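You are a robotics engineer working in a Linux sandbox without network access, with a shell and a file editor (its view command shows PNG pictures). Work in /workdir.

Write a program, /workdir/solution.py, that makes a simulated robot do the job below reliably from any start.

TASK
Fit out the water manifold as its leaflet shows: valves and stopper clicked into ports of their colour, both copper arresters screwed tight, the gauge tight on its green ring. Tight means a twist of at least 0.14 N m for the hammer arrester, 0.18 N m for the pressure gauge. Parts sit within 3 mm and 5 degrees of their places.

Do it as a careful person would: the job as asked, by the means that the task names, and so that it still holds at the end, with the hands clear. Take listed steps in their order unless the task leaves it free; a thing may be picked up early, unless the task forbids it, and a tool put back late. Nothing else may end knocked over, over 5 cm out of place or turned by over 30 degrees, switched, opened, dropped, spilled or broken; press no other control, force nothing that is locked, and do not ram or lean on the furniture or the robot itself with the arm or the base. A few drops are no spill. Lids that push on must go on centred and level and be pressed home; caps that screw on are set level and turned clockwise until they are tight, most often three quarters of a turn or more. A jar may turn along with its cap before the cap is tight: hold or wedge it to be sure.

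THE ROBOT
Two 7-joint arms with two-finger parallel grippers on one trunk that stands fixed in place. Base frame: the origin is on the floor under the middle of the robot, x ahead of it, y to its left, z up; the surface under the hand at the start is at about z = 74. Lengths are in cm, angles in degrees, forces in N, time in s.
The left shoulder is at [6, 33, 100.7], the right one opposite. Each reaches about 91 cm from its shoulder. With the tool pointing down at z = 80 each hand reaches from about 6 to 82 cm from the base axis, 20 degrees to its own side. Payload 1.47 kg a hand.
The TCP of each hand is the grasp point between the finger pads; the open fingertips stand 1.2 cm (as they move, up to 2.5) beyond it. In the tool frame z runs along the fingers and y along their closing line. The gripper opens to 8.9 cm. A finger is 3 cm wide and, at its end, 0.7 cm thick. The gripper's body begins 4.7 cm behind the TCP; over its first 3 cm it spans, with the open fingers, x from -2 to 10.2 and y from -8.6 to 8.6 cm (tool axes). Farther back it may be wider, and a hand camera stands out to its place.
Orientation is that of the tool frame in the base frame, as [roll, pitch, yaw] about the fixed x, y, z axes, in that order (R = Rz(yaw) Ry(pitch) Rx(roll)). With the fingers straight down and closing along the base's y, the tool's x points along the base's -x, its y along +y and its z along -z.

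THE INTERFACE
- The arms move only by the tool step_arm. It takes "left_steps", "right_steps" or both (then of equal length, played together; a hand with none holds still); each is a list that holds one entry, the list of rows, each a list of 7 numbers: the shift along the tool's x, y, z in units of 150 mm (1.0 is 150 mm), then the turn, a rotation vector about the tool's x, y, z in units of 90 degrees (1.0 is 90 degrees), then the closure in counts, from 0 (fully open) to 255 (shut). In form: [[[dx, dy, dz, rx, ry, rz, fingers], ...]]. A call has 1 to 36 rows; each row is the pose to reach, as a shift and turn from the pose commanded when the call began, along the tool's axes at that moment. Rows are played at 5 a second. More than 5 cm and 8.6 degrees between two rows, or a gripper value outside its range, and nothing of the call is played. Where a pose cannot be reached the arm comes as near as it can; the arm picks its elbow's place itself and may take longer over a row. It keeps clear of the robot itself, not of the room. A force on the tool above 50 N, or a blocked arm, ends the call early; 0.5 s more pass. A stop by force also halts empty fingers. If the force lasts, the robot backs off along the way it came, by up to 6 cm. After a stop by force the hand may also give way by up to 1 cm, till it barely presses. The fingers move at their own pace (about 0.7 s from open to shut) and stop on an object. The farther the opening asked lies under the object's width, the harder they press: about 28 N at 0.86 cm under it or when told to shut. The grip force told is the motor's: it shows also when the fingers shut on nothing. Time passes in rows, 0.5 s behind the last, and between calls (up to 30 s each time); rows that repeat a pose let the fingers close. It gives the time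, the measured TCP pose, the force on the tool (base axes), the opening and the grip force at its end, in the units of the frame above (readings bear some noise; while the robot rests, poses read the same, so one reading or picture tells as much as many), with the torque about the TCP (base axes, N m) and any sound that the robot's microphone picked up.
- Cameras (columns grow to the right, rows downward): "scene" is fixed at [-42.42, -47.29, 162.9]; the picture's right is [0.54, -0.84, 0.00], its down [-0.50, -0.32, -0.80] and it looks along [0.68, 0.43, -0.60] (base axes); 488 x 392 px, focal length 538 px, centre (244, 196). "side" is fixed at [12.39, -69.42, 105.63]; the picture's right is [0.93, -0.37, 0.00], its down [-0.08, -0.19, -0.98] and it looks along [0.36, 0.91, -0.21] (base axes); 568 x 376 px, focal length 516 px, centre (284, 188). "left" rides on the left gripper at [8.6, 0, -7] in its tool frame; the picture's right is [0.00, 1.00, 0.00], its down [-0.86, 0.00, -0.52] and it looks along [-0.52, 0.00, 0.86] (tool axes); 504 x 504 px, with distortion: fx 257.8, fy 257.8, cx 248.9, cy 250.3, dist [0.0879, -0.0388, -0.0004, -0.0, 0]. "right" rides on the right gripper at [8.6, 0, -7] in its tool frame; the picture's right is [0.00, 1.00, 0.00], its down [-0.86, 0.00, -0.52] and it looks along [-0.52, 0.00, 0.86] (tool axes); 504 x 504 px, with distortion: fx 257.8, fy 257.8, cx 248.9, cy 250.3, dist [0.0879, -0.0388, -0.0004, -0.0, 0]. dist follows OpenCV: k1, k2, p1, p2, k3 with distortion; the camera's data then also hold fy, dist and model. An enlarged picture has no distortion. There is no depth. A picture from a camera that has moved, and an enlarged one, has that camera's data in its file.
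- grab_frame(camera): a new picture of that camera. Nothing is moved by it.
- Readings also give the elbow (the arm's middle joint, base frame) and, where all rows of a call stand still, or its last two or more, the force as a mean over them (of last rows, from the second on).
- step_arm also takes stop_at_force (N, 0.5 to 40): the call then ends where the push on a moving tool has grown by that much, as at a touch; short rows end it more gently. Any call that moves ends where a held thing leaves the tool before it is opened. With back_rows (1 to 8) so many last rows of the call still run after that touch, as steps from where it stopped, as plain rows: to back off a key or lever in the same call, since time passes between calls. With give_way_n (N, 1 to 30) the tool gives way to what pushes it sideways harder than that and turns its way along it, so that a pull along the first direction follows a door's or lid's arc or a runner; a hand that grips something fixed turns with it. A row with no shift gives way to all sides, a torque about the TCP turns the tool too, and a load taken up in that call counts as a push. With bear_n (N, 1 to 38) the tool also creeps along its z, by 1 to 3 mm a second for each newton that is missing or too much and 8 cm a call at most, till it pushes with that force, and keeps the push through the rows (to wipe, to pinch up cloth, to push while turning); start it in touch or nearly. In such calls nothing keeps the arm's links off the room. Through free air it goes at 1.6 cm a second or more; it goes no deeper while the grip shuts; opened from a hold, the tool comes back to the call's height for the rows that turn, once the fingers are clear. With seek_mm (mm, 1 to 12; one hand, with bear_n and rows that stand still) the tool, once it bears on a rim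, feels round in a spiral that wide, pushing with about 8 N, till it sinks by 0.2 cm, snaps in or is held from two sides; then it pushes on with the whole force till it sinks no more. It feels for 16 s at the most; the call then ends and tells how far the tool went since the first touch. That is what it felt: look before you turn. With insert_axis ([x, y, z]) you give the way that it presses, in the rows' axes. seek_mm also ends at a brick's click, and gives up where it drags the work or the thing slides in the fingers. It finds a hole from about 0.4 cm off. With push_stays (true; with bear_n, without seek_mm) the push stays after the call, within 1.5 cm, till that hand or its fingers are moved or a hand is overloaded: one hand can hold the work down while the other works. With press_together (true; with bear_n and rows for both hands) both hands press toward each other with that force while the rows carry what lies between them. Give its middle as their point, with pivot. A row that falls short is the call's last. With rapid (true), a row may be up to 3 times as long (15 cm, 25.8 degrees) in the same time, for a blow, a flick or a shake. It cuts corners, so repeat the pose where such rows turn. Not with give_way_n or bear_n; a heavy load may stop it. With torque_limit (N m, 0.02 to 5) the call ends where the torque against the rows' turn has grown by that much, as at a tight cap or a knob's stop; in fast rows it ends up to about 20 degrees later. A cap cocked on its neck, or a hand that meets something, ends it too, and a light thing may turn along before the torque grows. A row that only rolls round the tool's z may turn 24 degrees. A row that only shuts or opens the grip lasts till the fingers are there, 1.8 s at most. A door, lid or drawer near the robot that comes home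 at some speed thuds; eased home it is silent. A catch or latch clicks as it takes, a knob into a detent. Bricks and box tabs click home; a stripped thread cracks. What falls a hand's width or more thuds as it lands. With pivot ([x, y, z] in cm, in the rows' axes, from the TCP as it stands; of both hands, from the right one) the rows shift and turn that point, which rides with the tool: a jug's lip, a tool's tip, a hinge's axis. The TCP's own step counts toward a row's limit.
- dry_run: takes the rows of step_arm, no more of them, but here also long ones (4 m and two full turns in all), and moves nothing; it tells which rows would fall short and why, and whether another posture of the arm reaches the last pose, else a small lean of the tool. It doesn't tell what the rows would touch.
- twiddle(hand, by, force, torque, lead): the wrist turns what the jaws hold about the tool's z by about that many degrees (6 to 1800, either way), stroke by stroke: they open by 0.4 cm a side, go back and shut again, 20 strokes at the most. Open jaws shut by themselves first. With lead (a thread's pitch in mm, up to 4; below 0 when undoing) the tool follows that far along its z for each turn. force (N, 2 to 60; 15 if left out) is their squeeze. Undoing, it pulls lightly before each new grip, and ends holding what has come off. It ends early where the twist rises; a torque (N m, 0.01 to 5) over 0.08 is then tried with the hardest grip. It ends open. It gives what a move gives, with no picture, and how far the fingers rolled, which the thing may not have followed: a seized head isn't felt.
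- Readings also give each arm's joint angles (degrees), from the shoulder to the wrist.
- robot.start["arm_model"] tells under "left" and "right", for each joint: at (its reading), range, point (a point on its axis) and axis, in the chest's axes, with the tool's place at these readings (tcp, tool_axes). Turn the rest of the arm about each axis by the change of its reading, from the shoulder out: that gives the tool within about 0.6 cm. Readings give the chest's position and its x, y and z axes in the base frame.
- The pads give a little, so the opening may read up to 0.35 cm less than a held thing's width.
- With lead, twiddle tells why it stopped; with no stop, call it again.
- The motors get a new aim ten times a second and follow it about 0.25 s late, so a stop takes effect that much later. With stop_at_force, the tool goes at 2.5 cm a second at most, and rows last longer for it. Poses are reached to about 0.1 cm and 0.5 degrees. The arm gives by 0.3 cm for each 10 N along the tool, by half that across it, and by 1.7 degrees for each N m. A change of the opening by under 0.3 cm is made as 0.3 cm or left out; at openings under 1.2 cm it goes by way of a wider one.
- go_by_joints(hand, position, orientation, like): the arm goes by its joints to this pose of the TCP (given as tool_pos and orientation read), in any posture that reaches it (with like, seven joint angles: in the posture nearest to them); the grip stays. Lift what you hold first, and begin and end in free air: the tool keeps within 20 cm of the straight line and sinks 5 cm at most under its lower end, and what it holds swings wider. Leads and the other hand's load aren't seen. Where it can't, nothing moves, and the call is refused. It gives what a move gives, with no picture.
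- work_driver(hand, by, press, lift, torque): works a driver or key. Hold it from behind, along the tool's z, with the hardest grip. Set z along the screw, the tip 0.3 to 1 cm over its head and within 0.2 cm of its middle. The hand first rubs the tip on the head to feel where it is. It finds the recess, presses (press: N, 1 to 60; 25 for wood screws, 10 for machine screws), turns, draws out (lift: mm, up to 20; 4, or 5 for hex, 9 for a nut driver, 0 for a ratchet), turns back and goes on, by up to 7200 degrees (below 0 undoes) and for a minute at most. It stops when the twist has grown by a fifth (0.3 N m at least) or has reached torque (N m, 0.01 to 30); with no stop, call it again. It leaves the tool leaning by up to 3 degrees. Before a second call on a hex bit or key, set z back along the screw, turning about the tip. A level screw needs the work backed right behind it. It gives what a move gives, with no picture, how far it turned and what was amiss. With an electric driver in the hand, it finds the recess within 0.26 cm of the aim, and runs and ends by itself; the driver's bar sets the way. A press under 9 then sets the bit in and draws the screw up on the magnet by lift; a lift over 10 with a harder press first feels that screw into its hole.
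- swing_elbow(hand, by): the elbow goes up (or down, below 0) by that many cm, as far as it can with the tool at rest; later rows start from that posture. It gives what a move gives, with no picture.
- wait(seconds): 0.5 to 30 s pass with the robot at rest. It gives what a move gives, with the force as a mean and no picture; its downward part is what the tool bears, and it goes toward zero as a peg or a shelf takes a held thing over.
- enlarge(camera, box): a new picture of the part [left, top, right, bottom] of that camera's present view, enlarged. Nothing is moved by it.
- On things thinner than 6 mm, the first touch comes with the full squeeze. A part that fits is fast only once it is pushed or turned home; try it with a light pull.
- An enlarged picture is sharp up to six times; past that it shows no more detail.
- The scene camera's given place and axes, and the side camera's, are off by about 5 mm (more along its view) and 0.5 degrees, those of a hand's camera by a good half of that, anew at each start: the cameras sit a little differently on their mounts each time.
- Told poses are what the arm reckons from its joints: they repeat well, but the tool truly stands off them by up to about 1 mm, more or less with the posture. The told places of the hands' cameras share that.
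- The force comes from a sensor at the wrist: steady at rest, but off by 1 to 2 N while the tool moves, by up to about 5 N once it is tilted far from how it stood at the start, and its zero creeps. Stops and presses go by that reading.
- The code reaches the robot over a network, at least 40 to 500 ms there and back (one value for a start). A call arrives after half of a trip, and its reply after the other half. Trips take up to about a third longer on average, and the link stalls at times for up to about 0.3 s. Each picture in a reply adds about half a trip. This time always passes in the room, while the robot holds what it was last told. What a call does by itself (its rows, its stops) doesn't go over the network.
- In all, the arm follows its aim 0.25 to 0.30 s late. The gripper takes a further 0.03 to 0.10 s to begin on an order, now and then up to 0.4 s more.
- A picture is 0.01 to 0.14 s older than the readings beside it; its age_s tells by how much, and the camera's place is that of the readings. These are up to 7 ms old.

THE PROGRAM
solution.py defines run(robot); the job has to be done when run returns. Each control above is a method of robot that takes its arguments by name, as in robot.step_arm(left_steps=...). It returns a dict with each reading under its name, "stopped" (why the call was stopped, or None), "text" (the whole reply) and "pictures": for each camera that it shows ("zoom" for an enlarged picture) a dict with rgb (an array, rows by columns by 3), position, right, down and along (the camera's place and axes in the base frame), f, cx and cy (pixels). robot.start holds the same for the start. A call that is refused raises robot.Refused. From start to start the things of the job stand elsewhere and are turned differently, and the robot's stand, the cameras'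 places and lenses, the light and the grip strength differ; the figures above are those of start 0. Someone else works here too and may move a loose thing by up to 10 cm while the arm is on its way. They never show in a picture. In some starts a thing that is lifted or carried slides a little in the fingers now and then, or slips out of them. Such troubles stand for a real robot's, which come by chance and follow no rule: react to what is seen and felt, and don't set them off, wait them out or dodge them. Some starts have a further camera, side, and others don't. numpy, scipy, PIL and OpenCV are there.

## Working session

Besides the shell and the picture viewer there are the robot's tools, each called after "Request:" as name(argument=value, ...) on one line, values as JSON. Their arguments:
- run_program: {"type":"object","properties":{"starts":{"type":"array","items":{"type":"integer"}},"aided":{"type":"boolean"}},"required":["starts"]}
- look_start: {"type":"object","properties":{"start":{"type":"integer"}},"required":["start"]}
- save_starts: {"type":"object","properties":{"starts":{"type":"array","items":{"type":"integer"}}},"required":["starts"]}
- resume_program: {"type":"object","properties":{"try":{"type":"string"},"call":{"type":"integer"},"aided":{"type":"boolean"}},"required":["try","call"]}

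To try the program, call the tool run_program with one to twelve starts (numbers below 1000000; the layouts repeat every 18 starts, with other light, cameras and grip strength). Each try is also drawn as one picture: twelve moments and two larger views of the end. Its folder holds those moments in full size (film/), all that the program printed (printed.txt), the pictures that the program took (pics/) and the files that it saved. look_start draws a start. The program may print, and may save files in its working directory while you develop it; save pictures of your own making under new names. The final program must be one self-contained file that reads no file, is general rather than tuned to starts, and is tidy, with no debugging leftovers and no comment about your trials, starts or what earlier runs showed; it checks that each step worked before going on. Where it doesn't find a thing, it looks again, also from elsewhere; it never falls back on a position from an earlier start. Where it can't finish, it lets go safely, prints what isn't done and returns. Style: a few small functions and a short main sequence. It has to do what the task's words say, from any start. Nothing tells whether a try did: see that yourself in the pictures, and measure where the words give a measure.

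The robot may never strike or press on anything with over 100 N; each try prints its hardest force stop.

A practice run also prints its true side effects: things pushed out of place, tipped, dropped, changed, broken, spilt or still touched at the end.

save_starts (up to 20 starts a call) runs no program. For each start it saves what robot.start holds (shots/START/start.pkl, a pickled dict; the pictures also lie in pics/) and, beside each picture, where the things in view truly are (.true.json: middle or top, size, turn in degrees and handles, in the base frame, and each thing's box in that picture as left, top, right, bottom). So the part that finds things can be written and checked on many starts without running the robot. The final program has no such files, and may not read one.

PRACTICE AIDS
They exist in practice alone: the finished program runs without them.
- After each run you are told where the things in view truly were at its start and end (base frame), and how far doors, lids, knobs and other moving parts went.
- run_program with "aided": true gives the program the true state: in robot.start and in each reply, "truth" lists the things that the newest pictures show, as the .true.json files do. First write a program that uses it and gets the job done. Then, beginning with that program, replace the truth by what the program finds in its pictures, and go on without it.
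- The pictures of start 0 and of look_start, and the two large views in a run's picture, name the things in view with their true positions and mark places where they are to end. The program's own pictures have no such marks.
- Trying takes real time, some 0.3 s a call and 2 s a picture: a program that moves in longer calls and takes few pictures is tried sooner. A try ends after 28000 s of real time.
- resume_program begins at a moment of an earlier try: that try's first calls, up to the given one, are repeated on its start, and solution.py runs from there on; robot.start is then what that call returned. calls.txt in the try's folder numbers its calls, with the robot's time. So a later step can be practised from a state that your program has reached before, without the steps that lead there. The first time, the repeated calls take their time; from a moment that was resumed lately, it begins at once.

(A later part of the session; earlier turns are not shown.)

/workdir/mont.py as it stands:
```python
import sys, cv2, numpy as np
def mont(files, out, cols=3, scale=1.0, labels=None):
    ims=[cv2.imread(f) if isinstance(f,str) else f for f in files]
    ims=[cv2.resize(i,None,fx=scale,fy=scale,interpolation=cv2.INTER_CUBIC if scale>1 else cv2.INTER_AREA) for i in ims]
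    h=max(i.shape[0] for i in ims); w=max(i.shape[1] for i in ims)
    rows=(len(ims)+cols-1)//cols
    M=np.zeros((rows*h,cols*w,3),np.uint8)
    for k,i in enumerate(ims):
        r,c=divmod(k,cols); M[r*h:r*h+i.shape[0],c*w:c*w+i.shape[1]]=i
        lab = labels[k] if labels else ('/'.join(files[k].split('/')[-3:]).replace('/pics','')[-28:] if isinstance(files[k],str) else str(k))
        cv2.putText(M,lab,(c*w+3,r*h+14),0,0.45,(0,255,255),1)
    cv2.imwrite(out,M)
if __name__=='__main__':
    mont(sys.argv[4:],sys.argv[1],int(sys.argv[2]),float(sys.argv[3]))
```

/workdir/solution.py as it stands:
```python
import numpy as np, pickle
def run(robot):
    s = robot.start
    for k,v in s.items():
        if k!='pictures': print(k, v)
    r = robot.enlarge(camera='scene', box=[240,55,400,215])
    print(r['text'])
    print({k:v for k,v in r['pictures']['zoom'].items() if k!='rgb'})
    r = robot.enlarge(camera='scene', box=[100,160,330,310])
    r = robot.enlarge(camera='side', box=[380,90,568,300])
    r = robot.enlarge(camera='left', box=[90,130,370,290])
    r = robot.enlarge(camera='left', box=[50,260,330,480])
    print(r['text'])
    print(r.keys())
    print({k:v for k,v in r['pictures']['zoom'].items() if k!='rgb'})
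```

View /workdir/tmp/a.png

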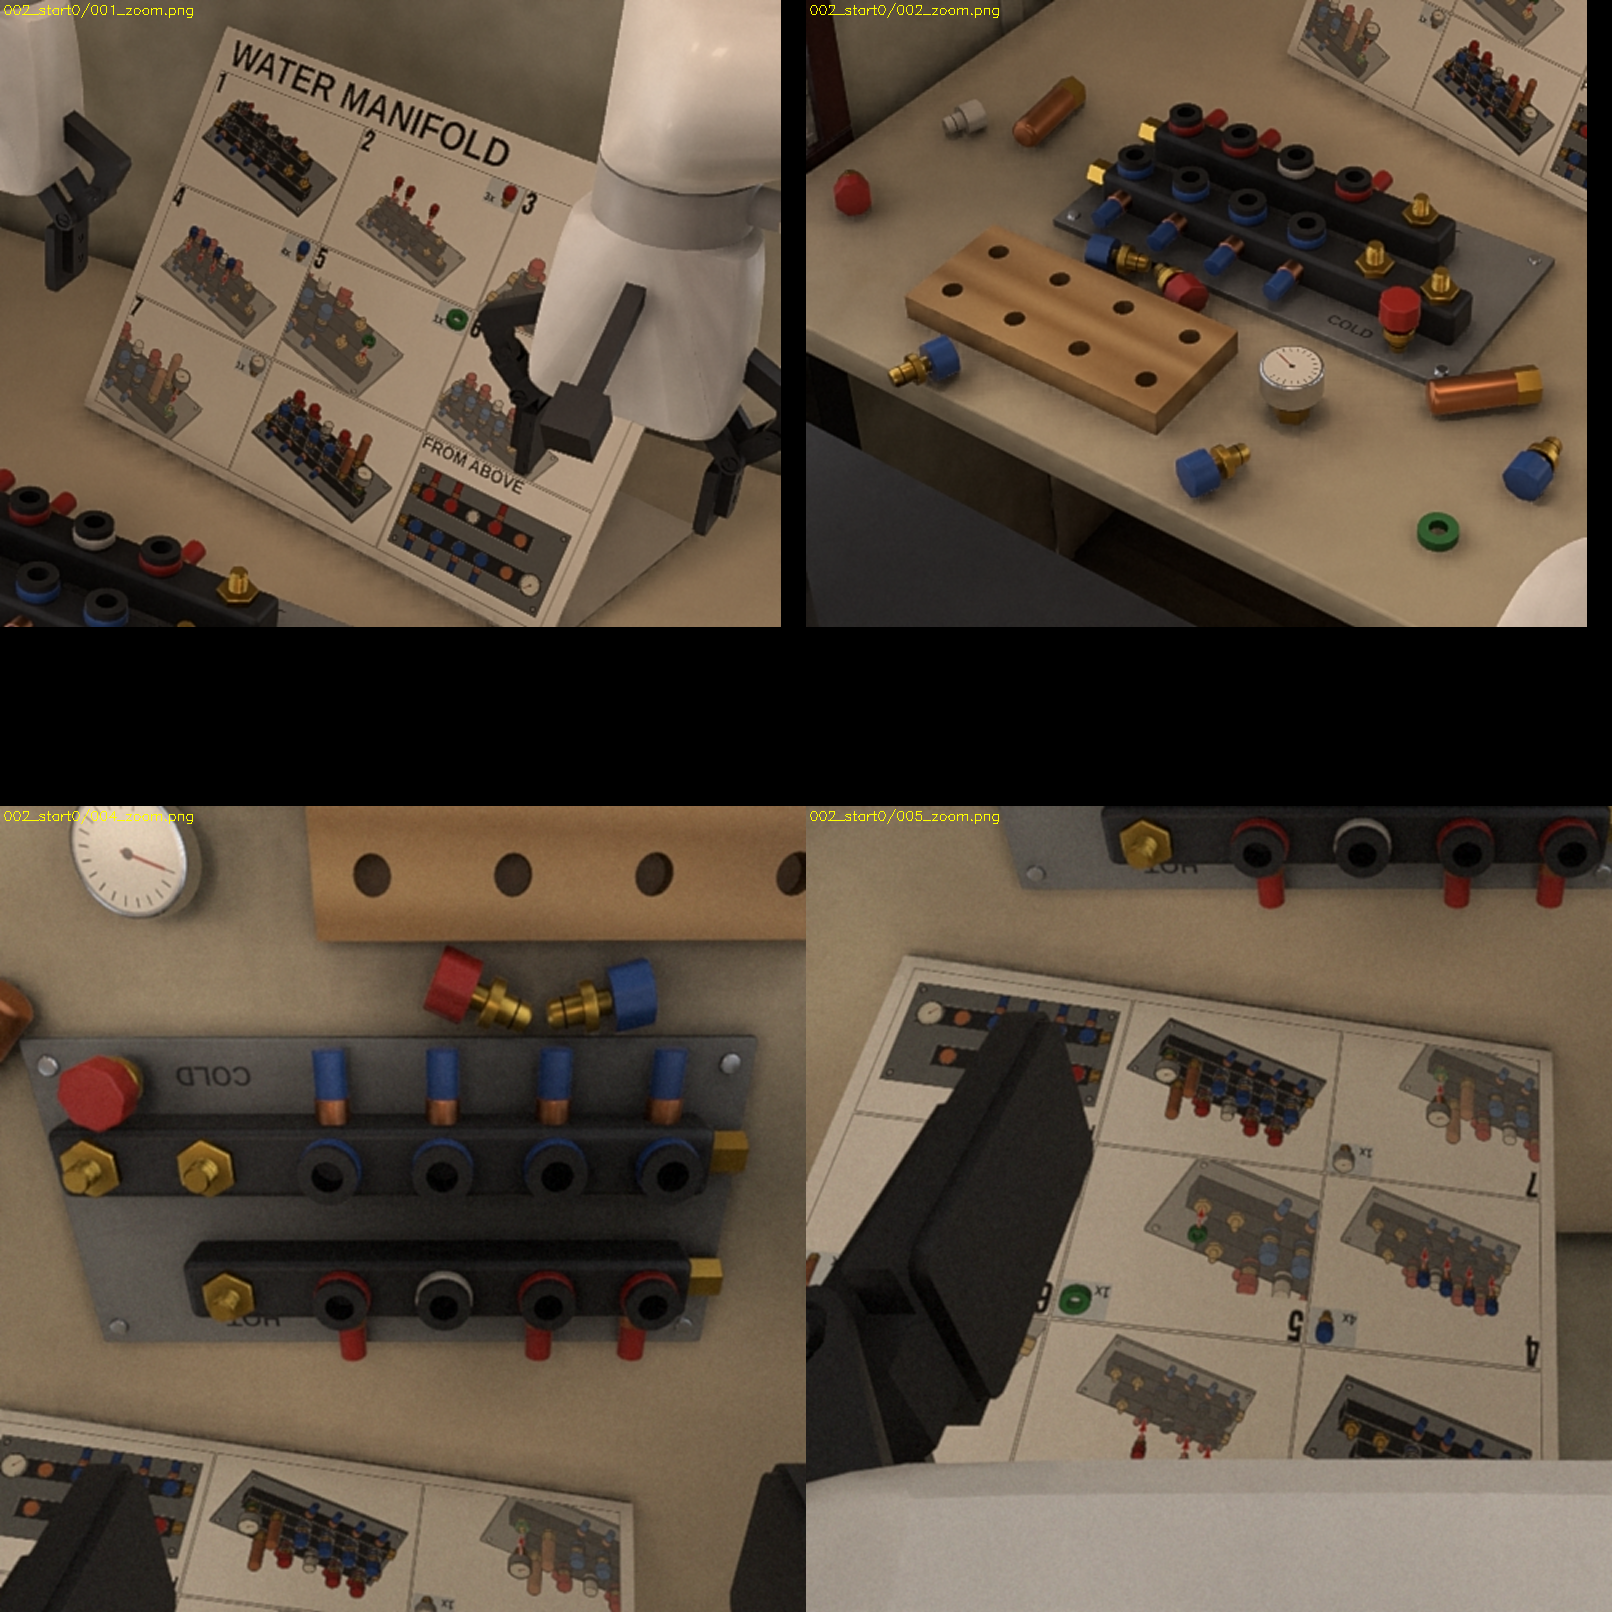

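View /workdir/tmp/b.png

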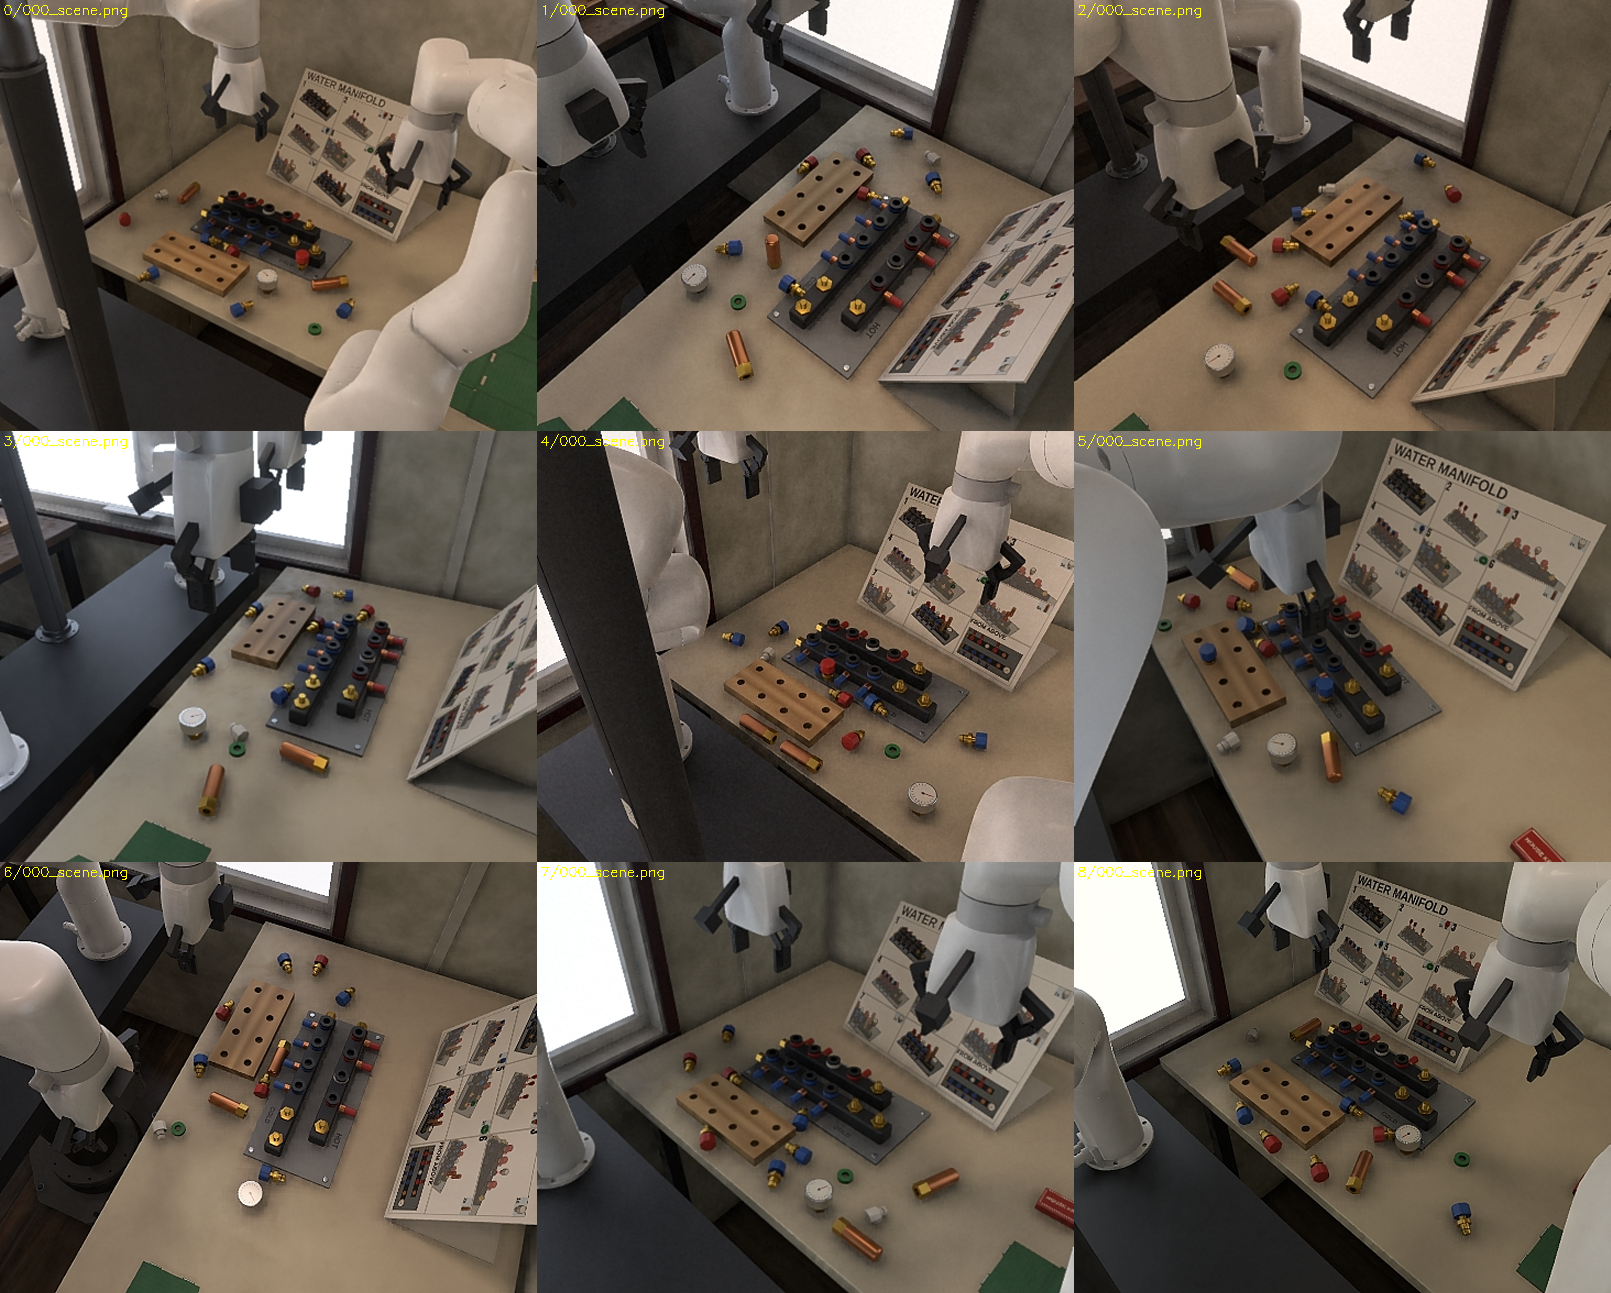

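View /workdir/tmp/c.png

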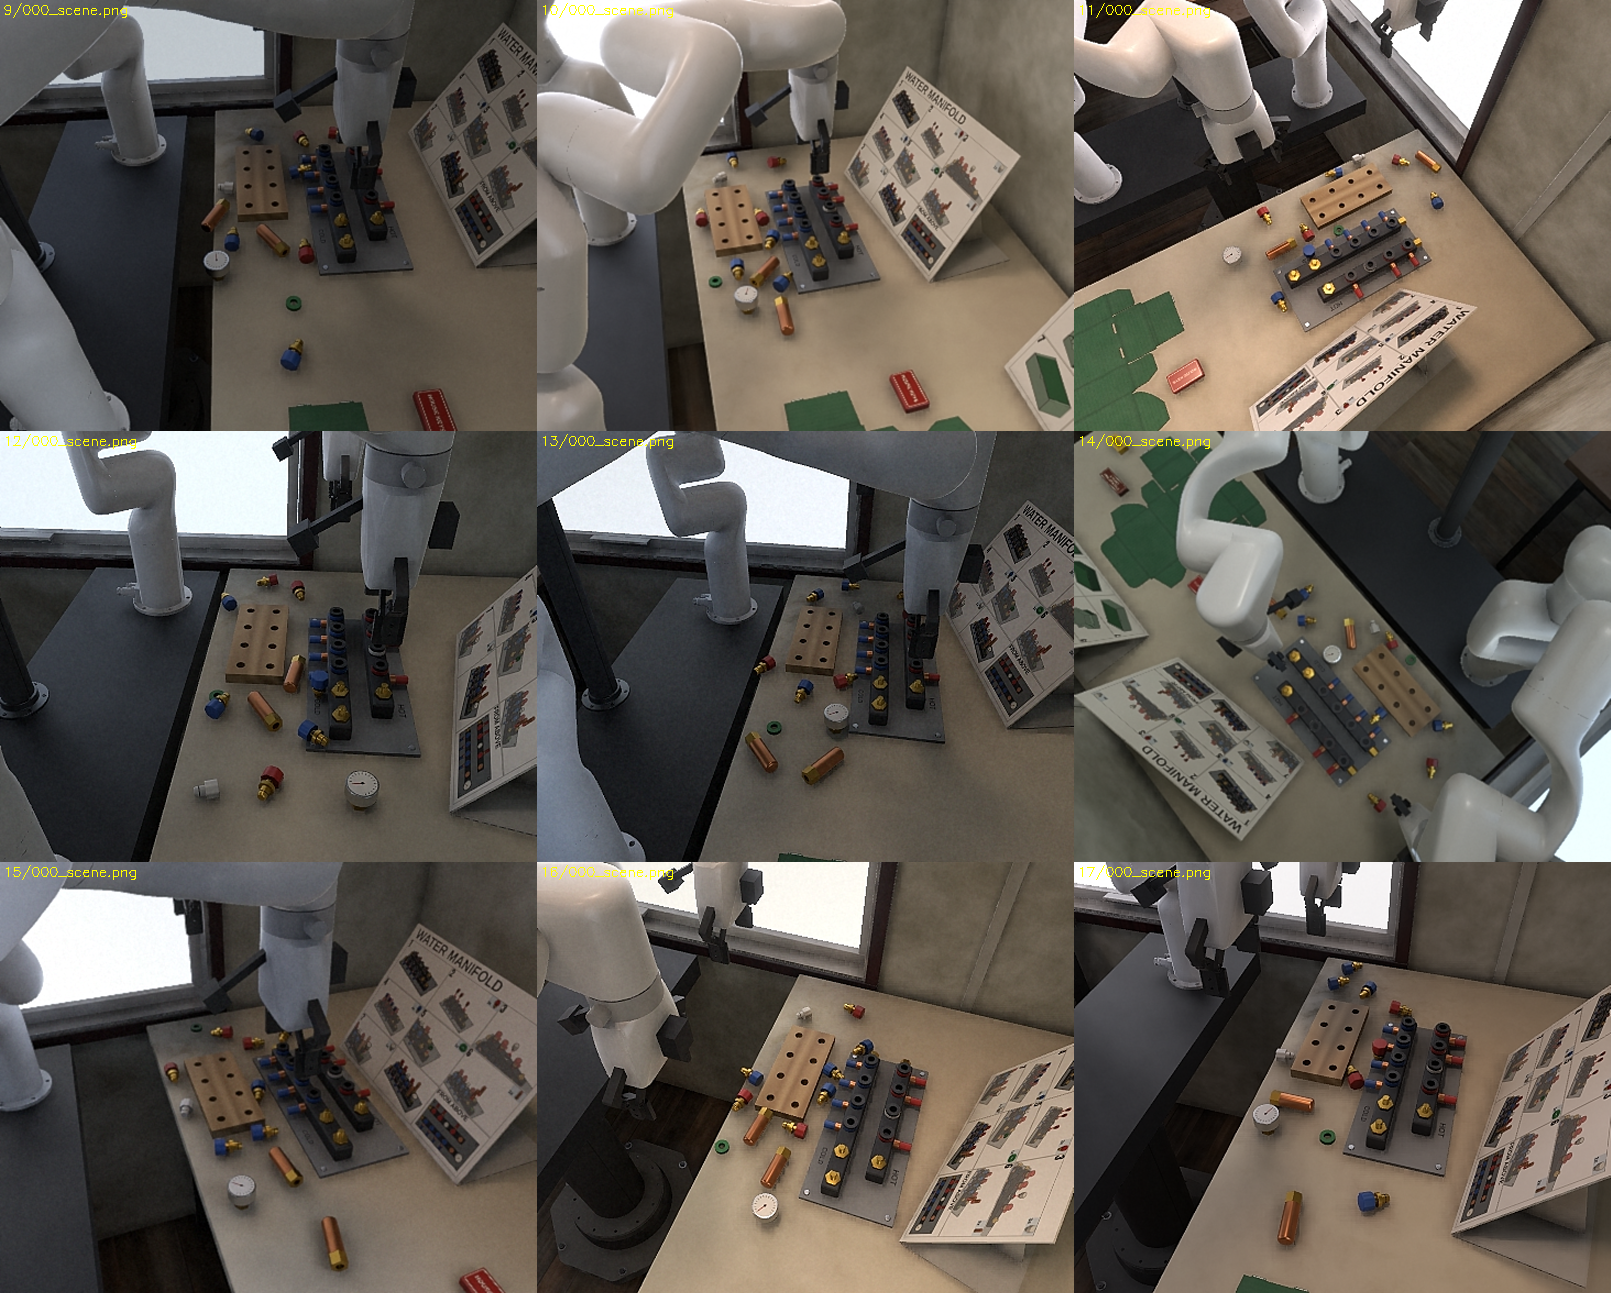

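```bash
cd /workdir; cat > lst.py <<'EOF'
import json,glob,pickle
for s in range(18):
    seen={}
    for f in glob.glob(f'shots/{s}/pics/*.true.json'):
        for t in json.load(open(f))['things']:
            if 'mailer' in t['name']: continue
            seen[(t['name'],tuple(t['centre']))]=t
    st=pickle.load(open(f'shots/{s}/start.pkl','rb'))
    print('==',s,list(st['pictures']),st['left_tool_pos'],st['right_tool_pos'],st['left_orientation'],st['chest position'], 'f',st['pictures']['left']['f'], st['pictures']['left']['rgb'].shape)
    print('; '.join(f"{k[0].split()[0][:5]} {k[1][0]},{k[1][1]},{k[1][2]} t{t.get('tilt')}" for k,t in sorted(seen.items())))
EOF
python3 lst.py
```

```text
== 0 ['scene', 'right', 'left', 'side'] [44.33, 13.21, 105.24] [48.09, -23.27, 100.85] [180.0, 0.0, -180.0] [0.01, -0.03, 100.71] f 257.8 (504, 504, 3)
blank 48.5,41.6,75.2 t90; hamme 43.1,-9.8,75.3 t91; hamme 53.2,36.2,75.3 t90; key 55.0,-34.0,74.8 t0; press 35.1,0.8,76.2 t0; seali 30.8,-13.1,74.4 t0; valve 23.8,24.1,75.4 t90; valve 27.1,1.6,75.4 t90; valve 36.5,42.7,75.3 t78; valve 38.8,-16.1,75.3 t90; valve 40.7,14.4,75.3 t90; valve 40.9,19.7,75.4 t90; valve 44.1,-2.5,77.1 t0
== 1 ['scene', 'right', 'left', 'side'] [35.86, 15.65, 110.2] [34.96, -17.5, 110.1] [-179.9, 0.0, -180.0] [0.02, -0.0, 100.68] f 257.8 (504, 504, 3)
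blank 50.0,41.5,75.2 t90; hamme 41.4,1.4,77.9 t0; hamme 48.9,-15.3,75.3 t90; press 34.3,-10.8,76.2 t0; seali 41.9,-8.5,74.4 t0; valve 38.3,18.5,75.0 t0; valve 31.2,22.8,75.3 t90; valve 33.2,-2.1,75.3 t78; valve 39.7,32.4,75.3 t90; valve 41.1,43.5,75.4 t90; valve 46.2,24.4,75.5 t91; valve 48.3,-1.2,76.2 t90; valve 54.5,35.1,75.4 t90
== 2 ['scene', 'right', 'left', 'side'] [38.54, 25.6, 108.86] [44.48, -12.6, 102.94] [180.0, 0.0, 180.0] [0.0, -0.0, 100.71] f 257.8 (504, 504, 3)
blank 29.5,21.9,75.2 t90; hamme 28.7,-1.3,75.2 t90; hamme 35.4,-9.1,75.3 t90; key 60.0,-34.0,74.8 t0; press 44.3,-18.5,76.2 t0; seali 52.5,-11.8,74.4 t0; valve 38.3,18.5,75.0 t0; valve 30.9,13.5,75.4 t90; valve 34.2,5.1,75.3 t90; valve 39.9,42.8,75.4 t90; valve 42.0,-2.5,75.4 t90; valve 48.1,25.5,76.2 t90; valve 48.3,-0.9,76.2 t90; valve 49.5,37.9,75.3 t78
== 3 ['scene', 'right', 'left', 'side'] [37.33, 11.75, 107.82] [42.49, -18.39, 108.03] [-179.8, 0.0, -179.9] [0.01, 0.01, 100.72] f 257.8 (504, 504, 3)
blank 39.2,-11.2,75.1 t90; hamme 41.1,-23.1,75.3 t90; hamme 51.2,-11.9,75.3 t90; key 55.0,-34.0,74.8 t0; press 32.5,-14.0,76.2 t0; seali 40.6,-14.2,74.4 t0; valve 33.3,18.5,75.0 t0; valve 25.6,0.4,75.4 t90; valve 25.7,22.7,75.4 t90; valve 34.1,37.0,75.3 t78; valve 40.5,22.8,75.4 t90; valve 42.1,37.7,75.4 t90; valve 42.9,-0.1,76.2 t90; valve 48.9,31.6,75.3 t78
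== 4 ['scene', 'right', 'left', 'side'] [35.89, 40.97, 111.02] [46.28, 1.12, 101.92] [180.0, 0.0, 180.0] [0.01, -0.01, 100.68] f 257.8 (504, 504, 3)
blank 35.5,34.7,75.2 t90; hamme 20.0,21.6,75.3 t90; hamme 20.3,11.7,75.3 t90; key 50.0,-29.0,74.8 t0; leafl 71.8,11.0,87.3 t0; press 25.4,-8.8,76.2 t0; seali 32.2,0.7,74.4 t0; valve 28.3,23.5,75.0 t0; valve 29.6,7.0,75.3 t78; valve 34.8,44.5,75.4 t90; valve 36.0,15.5,75.3 t90; valve 37.7,8.1,76.2 t90; valve 38.5,20.6,77.1 t0; valve 43.0,-8.9,75.3 t78; valve 43.3,39.0,75.4 t90
== 5 ['scene', 'right', 'left', 'side'] [45.48, 43.83, 110.16] [46.24, -2.82, 105.17] [180.0, 0.0, 180.0] [-0.0, -0.0, 100.71] f 257.8 (504, 504, 3)
blank 36.5,4.2,75.2 t90; hamme 49.0,-6.4,75.3 t90; hamme 55.3,40.2,75.3 t90; press 42.9,-2.4,76.2 t0; seali 37.0,36.0,74.4 t0; valve 43.3,18.5,75.0 t0; valve 40.6,21.3,76.9 t0; valve 43.2,39.8,75.3 t78; valve 50.5,20.5,75.3 t78; valve 50.5,25.8,76.0 t50; valve 51.5,33.2,75.3 t90; valve 53.0,-17.0,75.4 t90; valve 53.8,3.9,77.1 t0
== 6 ['scene', 'right', 'left', 'side'] [42.12, 19.26, 101.85] [44.76, -11.76, 103.23] [180.0, 0.1, 180.0] [-0.0, 0.01, 100.7] f 257.8 (504, 504, 3)
blank 41.3,-4.6,75.1 t90; hamme 51.0,5.2,75.3 t90; hamme 56.2,18.4,75.3 t90; press 62.2,-9.5,76.2 t0; seali 44.1,-2.7,74.4 t0; valve 48.3,23.5,75.0 t0; valve 41.3,25.4,75.3 t90; valve 42.3,10.5,75.4 t90; valve 48.6,41.6,75.4 t90; valve 55.5,44.0,75.3 t78; valve 55.7,11.7,75.3 t90; valve 63.9,38.8,75.4 t90; valve 64.3,-4.4,75.3 t90
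== 7 ['scene', 'right', 'left', 'side'] [42.43, 18.5, 104.48] [42.94, -17.23, 105.14] [-180.0, 0.0, -179.9] [0.01, -0.0, 100.71] f 257.8 (504, 504, 3)
blank 34.3,-13.9,75.2 t90; hamme 28.9,-14.6,75.3 t90; hamme 45.7,-17.2,75.3 t90; key 55.0,-34.0,74.8 t0; press 29.8,-6.0,76.2 t0; seali 37.1,-5.3,74.4 t0; valve 33.3,18.5,75.0 t0; valve 26.5,17.7,75.4 t90; valve 28.6,2.6,75.4 t90; valve 34.8,3.5,75.4 t90; valve 36.7,36.9,75.3 t90; valve 40.1,26.6,75.4 t90; valve 41.2,8.7,75.4 t93; valve 48.7,39.1,75.4 t90
== 8 ['scene', 'right', 'left', 'side'] [41.44, 20.64, 103.05] [43.03, -16.99, 102.46] [-180.0, 0.1, -180.0] [0.01, 0.0, 100.69] f 257.8 (504, 504, 3)
blank 42.0,39.3,75.2 t90; hamme 31.1,-3.2,75.3 t90; hamme 51.2,32.0,75.3 t90; key 55.0,-34.0,74.8 t0; press 41.0,-5.3,76.2 t0; seali 45.8,-13.7,74.4 t0; valve 33.3,18.5,75.0 t0; valve 24.8,13.1,75.3 t90; valve 25.8,21.9,75.4 t90; valve 26.7,2.5,75.4 t90; valve 31.1,33.7,75.4 t90; valve 35.5,-21.0,75.3 t78; valve 40.4,-1.0,75.3 t90; valve 40.7,7.6,75.3 t90
== 9 ['scene', 'right', 'left', 'side'] [34.23, 19.04, 111.03] [44.92, -11.01, 103.34] [-179.9, -0.1, -180.0] [-0.0, -0.01, 100.7] f 257.8 (504, 504, 3)
blank 26.0,16.5,75.2 t90; hamme 23.9,8.2,75.3 t91; hamme 34.7,0.8,75.3 t90; key 55.0,-34.0,74.8 t0; press 24.5,-6.0,76.2 t0; seali 37.3,-13.3,74.4 t0; valve 33.3,18.5,75.0 t0; valve 27.3,1.8,75.4 t90; valve 32.8,35.6,75.3 t78; valve 36.3,-23.2,75.4 t90; valve 40.6,-2.1,75.3 t90; valve 42.2,20.1,75.9 t102; valve 44.0,31.8,75.4 t90; valve 52.8,33.7,75.4 t90
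== 10 ['scene', 'right', 'left', 'side'] [42.57, 46.45, 106.67] [45.93, 5.47, 104.38] [179.9, 0.1, 180.0] [0.02, 0.01, 100.72] f 257.8 (504, 504, 3)
blank 32.5,45.0,75.2 t90; hamme 37.3,9.4,75.3 t90; hamme 38.5,-3.4,75.3 t90; key 55.0,-24.0,74.8 t0; leafl 75.5,21.4,87.3 t0; press 32.3,0.9,76.2 t0; seali 27.2,9.6,74.4 t0; valve 33.3,28.5,75.0 t0; valve 26.7,30.4,75.4 t90; valve 32.0,10.7,75.4 t90; valve 37.0,51.6,75.4 t90; valve 39.6,27.5,75.4 t90; valve 40.3,18.3,75.3 t87; valve 40.6,5.9,75.3 t90; valve 48.0,48.9,75.3 t78
== 11 ['scene', 'right', 'left', 'side'] [35.99, 41.76, 111.06] [46.21, 1.92, 108.52] [-180.0, 0.1, -179.9] [0.0, 0.01, 100.72] f 257.8 (504, 504, 3)
blank 34.7,32.5,75.1 t90; hamme 45.3,48.4,75.3 t90; hamme 48.7,1.8,75.3 t90; press 45.5,-9.3,76.2 t0; seali 51.0,16.8,74.4 t0; valve 43.3,23.5,75.0 t0; valve 35.8,23.9,75.4 t90; valve 38.5,2.3,75.3 t78; valve 41.6,41.9,75.4 t90; valve 47.6,9.2,75.4 t90; valve 54.0,7.0,77.1 t0; valve 56.3,43.1,75.3 t78; valve 60.8,-4.3,75.3 t90
== 12 ['scene', 'right', 'left', 'side'] [41.27, 20.85, 101.79] [45.03, -10.71, 102.13] [179.9, 0.1, 179.7] [-0.02, 0.01, 100.69] f 257.8 (504, 504, 3)
blank 24.0,-16.3,75.2 t90; hamme 30.7,-0.4,75.3 t90; hamme 35.2,8.9,75.3 t90; key 50.0,-34.0,74.8 t0; leafl 70.8,1.2,87.3 t0; press 44.9,-16.2,76.2 t0; seali 22.5,3.1,74.4 t0; valve 28.3,18.5,75.0 t0; valve 20.2,31.9,75.4 t90; valve 23.3,0.6,75.3 t90; valve 28.0,40.7,75.3 t78; valve 32.4,-15.0,75.4 t90; valve 35.3,36.5,75.3 t78; valve 38.8,-6.0,76.2 t90; valve 39.4,4.0,77.1 t0
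== 13 ['scene', 'right', 'left', 'side'] [36.51, 28.37, 109.16] [45.91, -5.74, 100.75] [-180.0, -0.1, 180.0] [0.0, -0.02, 100.7] f 257.8 (504, 504, 3)
blank 36.7,37.4,75.2 t90; hamme 23.4,-9.9,75.3 t90; hamme 34.1,-10.9,75.3 t90; key 50.0,-29.0,74.8 t0; press 35.2,-1.8,76.2 t0; seali 24.2,-3.6,74.4 t0; valve 28.3,23.5,75.0 t0; valve 18.8,11.7,75.4 t90; valve 25.5,40.3,75.4 t90; valve 27.9,5.4,75.3 t78; valve 34.4,47.0,75.4 t90; valve 36.1,10.3,75.5 t91; valve 48.2,44.7,75.4 t90; valve 50.3,36.1,75.3 t78
== 14 ['scene', 'right', 'left', 'side'] [45.65, 44.48, 100.98] [46.28, -0.71, 101.68] [180.0, 0.0, -179.9] [-0.01, 0.01, 100.69] f 257.8 (504, 504, 3)
blank 22.1,7.7,75.2 t90; hamme 27.9,5.3,75.3 t90; hamme 38.3,-13.2,75.3 t90; key 50.0,-29.0,74.8 t0; leafl 70.5,3.9,87.3 t0; press 35.1,6.7,76.2 t0; seali 20.3,20.3,74.4 t0; valve 28.3,23.5,75.0 t0; valve 21.0,13.0,75.4 t90; valve 25.4,37.6,75.2 t83; valve 29.3,-10.9,75.3 t78; valve 34.2,-4.6,75.4 t90; valve 34.4,43.4,75.3 t90; valve 36.5,25.5,75.4 t93; valve 49.8,40.4,75.4 t90
== 15 ['scene', 'right', 'left', 'side'] [42.71, 34.65, 103.88] [45.14, -10.22, 104.33] [-180.0, 0.0, -180.0] [0.0, -0.02, 100.7] f 257.8 (504, 504, 3)
blank 35.5,15.5,75.2 t90; hamme 47.7,-3.9,75.3 t90; hamme 49.0,-19.9,75.3 t90; key 65.0,-34.0,74.8 t0; press 38.9,-8.0,76.2 t0; seali 44.2,43.3,74.4 t0; valve 43.3,18.5,75.0 t0; valve 35.3,26.5,75.4 t90; valve 40.1,3.4,75.4 t90; valve 47.2,4.7,75.4 t90; valve 48.9,38.2,75.3 t78; valve 49.8,15.6,75.3 t90; valve 54.4,31.9,75.3 t90; valve 62.0,33.0,75.3 t78
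== 16 ['scene', 'right', 'left', 'side'] [42.22, 19.01, 105.86] [45.11, -10.37, 105.48] [-179.9, 0.0, -179.9] [-0.01, -0.01, 100.69] f 257.8 (504, 504, 3)
blank 49.3,34.3,75.2 t90; hamme 50.6,3.2,75.3 t90; hamme 56.9,-3.7,75.3 t90; press 58.3,-12.2,76.2 t0; seali 45.6,-2.6,74.4 t0; valve 53.3,18.5,75.0 t0; valve 44.7,14.2,75.4 t90; valve 45.2,7.5,75.3 t90; valve 57.4,5.0,75.4 t90; valve 59.9,39.2,75.4 t90; valve 60.6,14.4,75.3 t90; valve 61.0,20.2,75.4 t93; valve 64.7,28.1,75.8 t101
== 17 ['scene', 'right', 'left', 'side'] [41.66, 20.17, 101.65] [38.32, -8.04, 109.27] [180.0, 0.0, 180.0] [-0.01, 0.0, 100.71] f 257.8 (504, 504, 3)
blank 35.8,11.4,75.2 t90; hamme 41.1,0.4,75.3 t90; hamme 48.2,-21.6,75.3 t90; press 38.7,-5.9,76.2 t0; seali 49.2,-5.0,74.4 t0; valve 43.3,18.5,75.0 t0; valve 39.5,37.1,75.4 t90; valve 41.1,43.7,75.4 t90; valve 46.4,35.5,75.4 t90; valve 50.1,9.4,75.4 t90; valve 53.6,15.3,77.1 t0; valve 54.9,31.5,75.3 t78; valve 59.7,-15.3,75.3 t78
```

```bash
cd /workdir; cat > lib0.py <<'EOF'
import numpy as np, pickle, time, cv2
from scipy.spatial.transform import Rotation as Rot
class Arm:
    def __init__(s, robot, name):
        s.robot, s.name = robot, name
        s.grip = 0
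        s.read(robot.start)
    def read(s, r):
        s.r = r
        s.p = np.array(r[s.name+'_tool_pos'])
        s.R = Rot.from_euler('xyz', r[s.name+'_orientation'], degrees=True).as_matrix()
        s.q = np.array(r[s.name+'_joint angles'])
        s.w = r[s.name+'_width']; s.F = np.array(r[s.name+'_force'])
        return r
    def rows(s, p, R, grip, step=3.0, turn=8.0, n=None):
        d = s.R.T @ (np.array(p)-s.p); w = Rot.from_matrix(s.R.T@R).as_rotvec(degrees=True)
        n = n or int(max(1, np.ceil(np.linalg.norm(d)/step), np.ceil(np.linalg.norm(w)/turn)))
        return [[*map(float,d*k/n/15), *map(float,w*k/n/90), grip] for k in range(1,n+1)]
    def move(s, p=None, R=None, grip=None, step=3.0, turn=8.0, n=None, hold=0, **kw):
        p = s.p if p is None else p; R = s.R if R is None else R
        if grip is not None: s.grip = grip
        rows = s.rows(p,R,s.grip,step,turn,n)
        rows += [rows[-1]]*hold
        return s.read(s.robot.step_arm(**{s.name+'_steps':[rows]}, **kw))
def down(yaw, tilt=0):
    """tool x points at azimuth yaw; tilt>0 lifts the camera side"""
    c,s_=np.cos(np.radians(yaw)),np.sin(np.radians(yaw))
    R=np.array([[c,s_,0],[s_,-c,0],[0,0,-1.]])
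    return R@Rot.from_euler('y',tilt,degrees=True).as_matrix()
EOF
cat > e1.py <<'EOF'
def run(robot):
    L,Rr=Arm(robot,'left'),Arm(robot,'right')
    t=time.time()
    r=L.move([50,13,92],down(180)); print(r['text'], list(r), list(r['pictures']), time.time()-t)
    r=robot.grab_frame(camera='left'); print(r['text'], list(r), time.time()-t)
    r=robot.enlarge(camera='left',box=[0,0,504,504]); print(r['text'], time.time()-t)
    r=robot.dry_run(left_steps=[L.rows([45,13,85],down(180,80),0,n=1)]); print(r)
    r=robot.dry_run(left_steps=[L.rows([45,13,85],down(180,-80),0,n=1)]); print(r)
    r=L.move([40,13,100],down(180,-50)); print(r['text'])
    r=robot.grab_frame(camera='left')
    r=robot.enlarge(camera='left',box=[20,100,400,480])
    r=robot.grab_frame(camera='side')
    r=robot.grab_frame(camera='scene')
    for g in (100,150,170,180,200,255):
        r=L.move(grip=g); print(g, L.w, r['time'],L.p)
    r=robot.wait(seconds=1); print(r['text'])
EOF
cat lib0.py e1.py > solution.py
```

```text
(no output)
```

Request:
run_program(starts=[0])

```text
start 0: the program ran to its end; ended at 14 s after 17 calls; force stops 0; side effects: none; picture: runs/003_start0/film.png
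truly, at the start (base frame, cm): sealing ring middle [30.8, -13.1, 74.4], turned 144.0 degrees; valve cartridge middle [40.9, 19.7, 75.4], turned -76.0 degrees; valve cartridge middle [44.1, -2.5, 77.1], turned -22.0 degrees; valve cartridge middle [38.8, -16.1, 75.3], turned 87.0 degrees; blanking stopper middle [48.5, 41.6, 75.2], turned 160.0 degrees; valve cartridge middle [36.5, 42.7, 75.3], turned 47.0 degrees; valve cartridge middle [23.8, 24.1, 75.4], turned 159.0 degrees; valve cartridge middle [27.1, 1.6, 75.4], turned -24.0 degrees; valve cartridge middle [40.7, 14.4, 75.3], turned 157.0 degrees; hammer arrester middle [43.1, -9.8, 75.3], turned -137.0 degrees; hammer arrester middle [53.2, 36.2, 75.3], turned -84.0 degrees; pressure gauge middle [35.1, 0.8, 76.2], turned -156.0 degrees; key tin middle [55.0, -34.0, 74.8], turned -87.0 degrees; green mailer left inner wall middle [40.0, -34.1, 74.1], turned to 0.0 degrees (shut 90.0, open 0.0); green mailer left wall top middle [40.0, -37.5, 74.1], turned to 0.0 degrees (shut 90.0, open 0.0); green mailer left back ear middle [48.9, -41.9, 74.1], turned to 0.0 degrees (shut 90.0, open 0.0)
truly, at the end (base frame, cm): sealing ring middle [30.8, -13.1, 74.4], turned 144.0 degrees; valve cartridge middle [40.9, 19.7, 75.4], turned -76.0 degrees; valve cartridge middle [44.1, -2.5, 77.1], turned -22.0 degrees; valve cartridge middle [38.8, -16.1, 75.3], turned 87.0 degrees; blanking stopper middle [48.5, 41.6, 75.2], turned 160.0 degrees; valve cartridge middle [36.5, 42.7, 75.3], turned 47.0 degrees; valve cartridge middle [23.8, 24.1, 75.4], turned 159.0 degrees; valve cartridge middle [27.1, 1.6, 75.4], turned -24.0 degrees; valve cartridge middle [40.7, 14.4, 75.3], turned 157.0 degrees; hammer arrester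 middle [43.1, -9.8, 75.3], turned -137.0 degrees; hammer arrester middle [53.2, 36.2, 75.3], turned -84.0 degrees; pressure gauge middle [35.1, 0.8, 76.2], turned -156.0 degrees; valve block middle [33.3, 18.5, 75.0], turned -90.0 degrees; key tin middle [55.0, -34.0, 74.8], turned -87.0 degrees; green mailer left inner wall middle [40.0, -34.1, 74.1], turned to 0.0 degrees (shut 90.0, open 0.0); green mailer left wall top middle [40.0, -37.5, 74.1], turned to 0.0 degrees (shut 90.0, open 0.0)
truly, parts that move: green mailer left inner wall turns from 90 (shut) to 0 (open) degrees: 0 at the start, 0 to 0 on the way, 0 at the end; green mailer left wall top turns from 90 (shut) to 0 (open) degrees: 0 at the start, 0 to 0 on the way, 0 at the end; green mailer left back ear turns from 90 (shut) to 0 (open) degrees: 0 at the start, 0 to 0 on the way, 0 at the end
0.0001, 0.0, 1.0]] ['stopped', 'text', 'time', 'left_tool_pos', 'left_orientation', 'left_force', 'left_ft_torque', 'left_width', 'left_finger_force', 'left_joint angles', 'left_elbow', 'right_tool_pos', 'right_orientation', 'right_force', 'right_ft_torque', 'right_width', 'right_finger_force', 'right_joint angles', 'right_elbow', "left joints allow a turn about the tool's z of", 'chest position', 'chest axes', 'pictures'] [] 1.6456725597381592
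taken ['stopped', 'text', 'taken', 'pictures'] 2.8091065883636475
1.03 times; it has an f, cx and cy of its own 3.8448219299316406
{'stopped': None, 'text': 'every row is in reach', 'every row is in reach': '', 'pictures': {}}
{'stopped': None, 'text': 'every row is in reach', 'every row is in reach': '', 'pictures': {}}
time: 4.7
left_tool_pos: [39.99, 13.12, 99.9]
left_orientation: [179.8, 50.0, 179.7]
left_force: [0.3, 0.4, 0.8]
left_ft_torque: [0.02, 0.14, -0.04]
left_width: 8.88
left_finger_force: 0.1
left_joint angles: [41.0, -37.8, -1.3, 159.6, -65.2, 33.5, -91.5]
left_elbow: [-4.4, 42.19, 127.1]
right_tool_pos: [48.1, -23.28, 100.85]
right_orientation: [-179.9, -0.1, 179.8]
right_force: [-0.1, -0.4, 0.3]
right_ft_torque: [0.07, -0.01, 0.0]
right_width: 8.88
right_finger_force: 0.2
right_joint angles: [94.7, -30.6, -68.2, 117.7, -29.1, 76.7, -142.8]
right_elbow: [11.92, -45.81, 126.9]
left joints allow a turn about the tool's z of: [90.0, -360.0]
chest position: [0.01, -0.03, 100.71]
chest axes: [[1.0, 0.0001, 0.0], [-0.0001, 1.0, 0.0], [0.0, 0.0, 1.0]]
100 5.4 7.1 [ 40.01  13.08 100.  ]
150 3.69 8.2 [ 40.01  13.08 100.  ]
170 3.0 9.3 [ 40.01  13.08 100.  ]
180 2.61 10.2 [ 40.01  13.08 100.  ]
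200 1.89 11.3 [ 40.01  13.08 100.  ]
255 0.0 12.4 [ 40.01  13.08 100.  ]
time: 14.1
left_tool_pos: [40.01, 13.08, 100.0]
left_orientation: [179.9, 50.0, 179.8]
left_force: [0.2, 0.6, 1.1]
left_mean force: [0.11, 0.61, 1.2]
left_ft_torque: [-0.02, 0.15, -0.07]
left_width: 0.0
left_finger_force: 22.4
left_joint angles: [41.1, -37.9, -1.4, 159.5, -65.1, 33.6, -91.6]
left_elbow: [-4.4, 42.19, 127.01]
right_tool_pos: [48.09, -23.28, 100.85]
right_orientation: [-179.9, -0.1, 179.8]
right_force: [0.0, -0.5, 0.4]
right_mean force: [0.03, -0.5, 0.26]
right_ft_torque: [0.09, 0.0, 0.0]
right_width: 8.88
right_finger_force: 0.0
right_joint angles: [94.7, -30.6, -68.1, 117.7, -29.1, 76.7, -142.8]
right_elbow: [11.92, -45.81, 126.9]
chest position: [0.01, -0.03, 100.71]
chest axes: [[1.0, 0.0, 0.0], [0.0, 1.0, 0.0], [0.0, 0.0, 1.0]]
```

```bash
cd /workdir; head -c 1500 runs/003_start0/printed.txt; cat runs/003_start0/calls.txt | cut -c1-200; ls runs/003_start0/pics; grep -h -o '{"name": "valve block[^}]*}' shots/*/pics/*.true.json | head -3;  grep -h -o '{"name": "leaf[^}]*}' shots/*/pics/*.true.json | head -5; python3 mont.py tmp/a.png 2 1.6 runs/003_start0/pics/00[1-9]*.png
```

```text
time: 1.7
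left_tool_pos: [50.05, 13.0, 92.0]
left_orientation: [180.0, -0.1, -180.0]
left_force: [0.4, 0.0, 0.3]
left_ft_torque: [-0.01, 0.05, 0.01]
left_width: 8.88
left_finger_force: 0.1
left_joint angles: [52.9, 6.4, -29.3, 118.3, 3.8, 56.3, -158.4]
left_elbow: [12.79, 28.29, 129.28]
right_tool_pos: [48.08, -23.27, 100.85]
right_orientation: [-179.9, -0.1, 179.8]
right_force: [-0.1, -0.5, 0.3]
right_ft_torque: [0.08, -0.01, -0.01]
right_width: 8.88
right_finger_force: 0.1
right_joint angles: [94.6, -30.6, -68.1, 117.7, -29.1, 76.7, -142.8]
right_elbow: [11.92, -45.81, 126.9]
left joints allow a turn about the tool's z of: [10.0, -360.0]
chest position: [0.0, -0.03, 100.71]
chest axes: [[1.0, 0.0, 0.0001], [0.0, 1.0, 0.0], [-0.0001, 0.0, 1.0]] ['stopped', 'text', 'time', 'left_tool_pos', 'left_orientation', 'left_force', 'left_ft_torque', 'left_width', 'left_finger_force', 'left_joint angles', 'left_elbow', 'right_tool_pos', 'right_orientation', 'right_force', 'right_ft_torque', 'right_width', 'right_finger_force', 'right_joint angles', 'right_elbow', "left joints allow a turn about the tool's z of", 'chest position', 'chest axes', 'pictures'] [] 1.6456725597381592
taken ['stopped', 'text', 'taken', 'pictures'] 2.8091065883636475
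1.03 times; it has an f, cx and cy of its own 3.8448219299316406
{'stopped': None, 'text': 'every row is in reach', 'every row is in reach': '', 'pictures': {}}
{'stopped': None, 'text': 'every row is in reach', 'every row is in reach': '', 'pictur1 1.7 s step_arm
2 1.8 s grab_frame
3 2.1 s enlarge
4 2.4 s dry_run
5 2.6 s dry_run
6 4.7 s step_arm
7 4.9 s grab_frame
8 5.1 s enlarge
9 5.4 s grab_frame
10 5.7 s grab_frame
11 7.1 s step_arm
12 8.2 s step_arm
13 9.3 s step_arm
14 10.2 s step_arm
15 11.3 s step_arm
16 12.4 s step_arm
17 14.1 s wait
000_left.json
000_left.png
000_right.json
000_right.png
000_scene.json
000_scene.png
000_side.json
000_side.png
002_left.json
002_left.png
003_zoom.json
003_zoom.png
007_left.json
007_left.png
008_zoom.json
008_zoom.png
010_side.json
010_side.png
011_scene.json
011_scene.png
{"name": "valve block", "centre": [38.3, 18.5, 75.0], "size": [22.4, 10.0, 2.1], "yaw": -90.0, "tilt": 0, "foot_top_z": [74.0, 76.1], "box": [191, 136, 344, 205]}
{"name": "valve block", "centre": [38.3, 18.5, 75.0], "size": [22.4, 10.0, 2.1], "yaw": -90.0, "tilt": 0, "foot_top_z": [74.0, 76.1], "box": [391, 139, 511, 209]}
{"name": "valve block", "centre": [38.3, 18.5, 75.0], "size": [22.4, 10.0, 2.1], "yaw": -90.0, "tilt": 0, "foot_top_z": [74.0, 76.1], "box": [205, 137, 306, 226]}
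{"name": "leaflet", "centre": [75.5, 21.4, 87.3], "size": [42.0, 19.3, 26.5], "yaw": -83.0, "tilt": 0, "foot_top_z": [74.0, 100.5], "box": [-13, 275, 235, 473]}
{"name": "leaflet", "centre": [75.5, 21.4, 87.3], "size": [42.0, 19.3, 26.5], "yaw": -83.0, "tilt": 0, "foot_top_z": [74.0, 100.5], "box": [212, 266, 511, 459]}
{"name": "leaflet", "centre": [75.5, 21.4, 87.3], "size": [42.0, 19.3, 26.5], "yaw": -83.0, "tilt": 0, "foot_top_z": [74.0, 100.5], "box": [279, 60, 440, 258]}
{"name": "leaflet", "centre": [75.5, 21.4, 87.3], "size": [42.0, 19.3, 26.5], "yaw": -83.0, "tilt": 0, "foot_top_z": [74.0, 100.5], "box": [323, 141, 440, 247]}
{"name": "leaflet", "centre": [70.8, 1.2, 87.3], "size": [42.0, 19.3, 26.5], "yaw": -103.0, "tilt": 0, "foot_top_z": [74.0, 100.5], "box": [-13, 267, 267, 452]}
```

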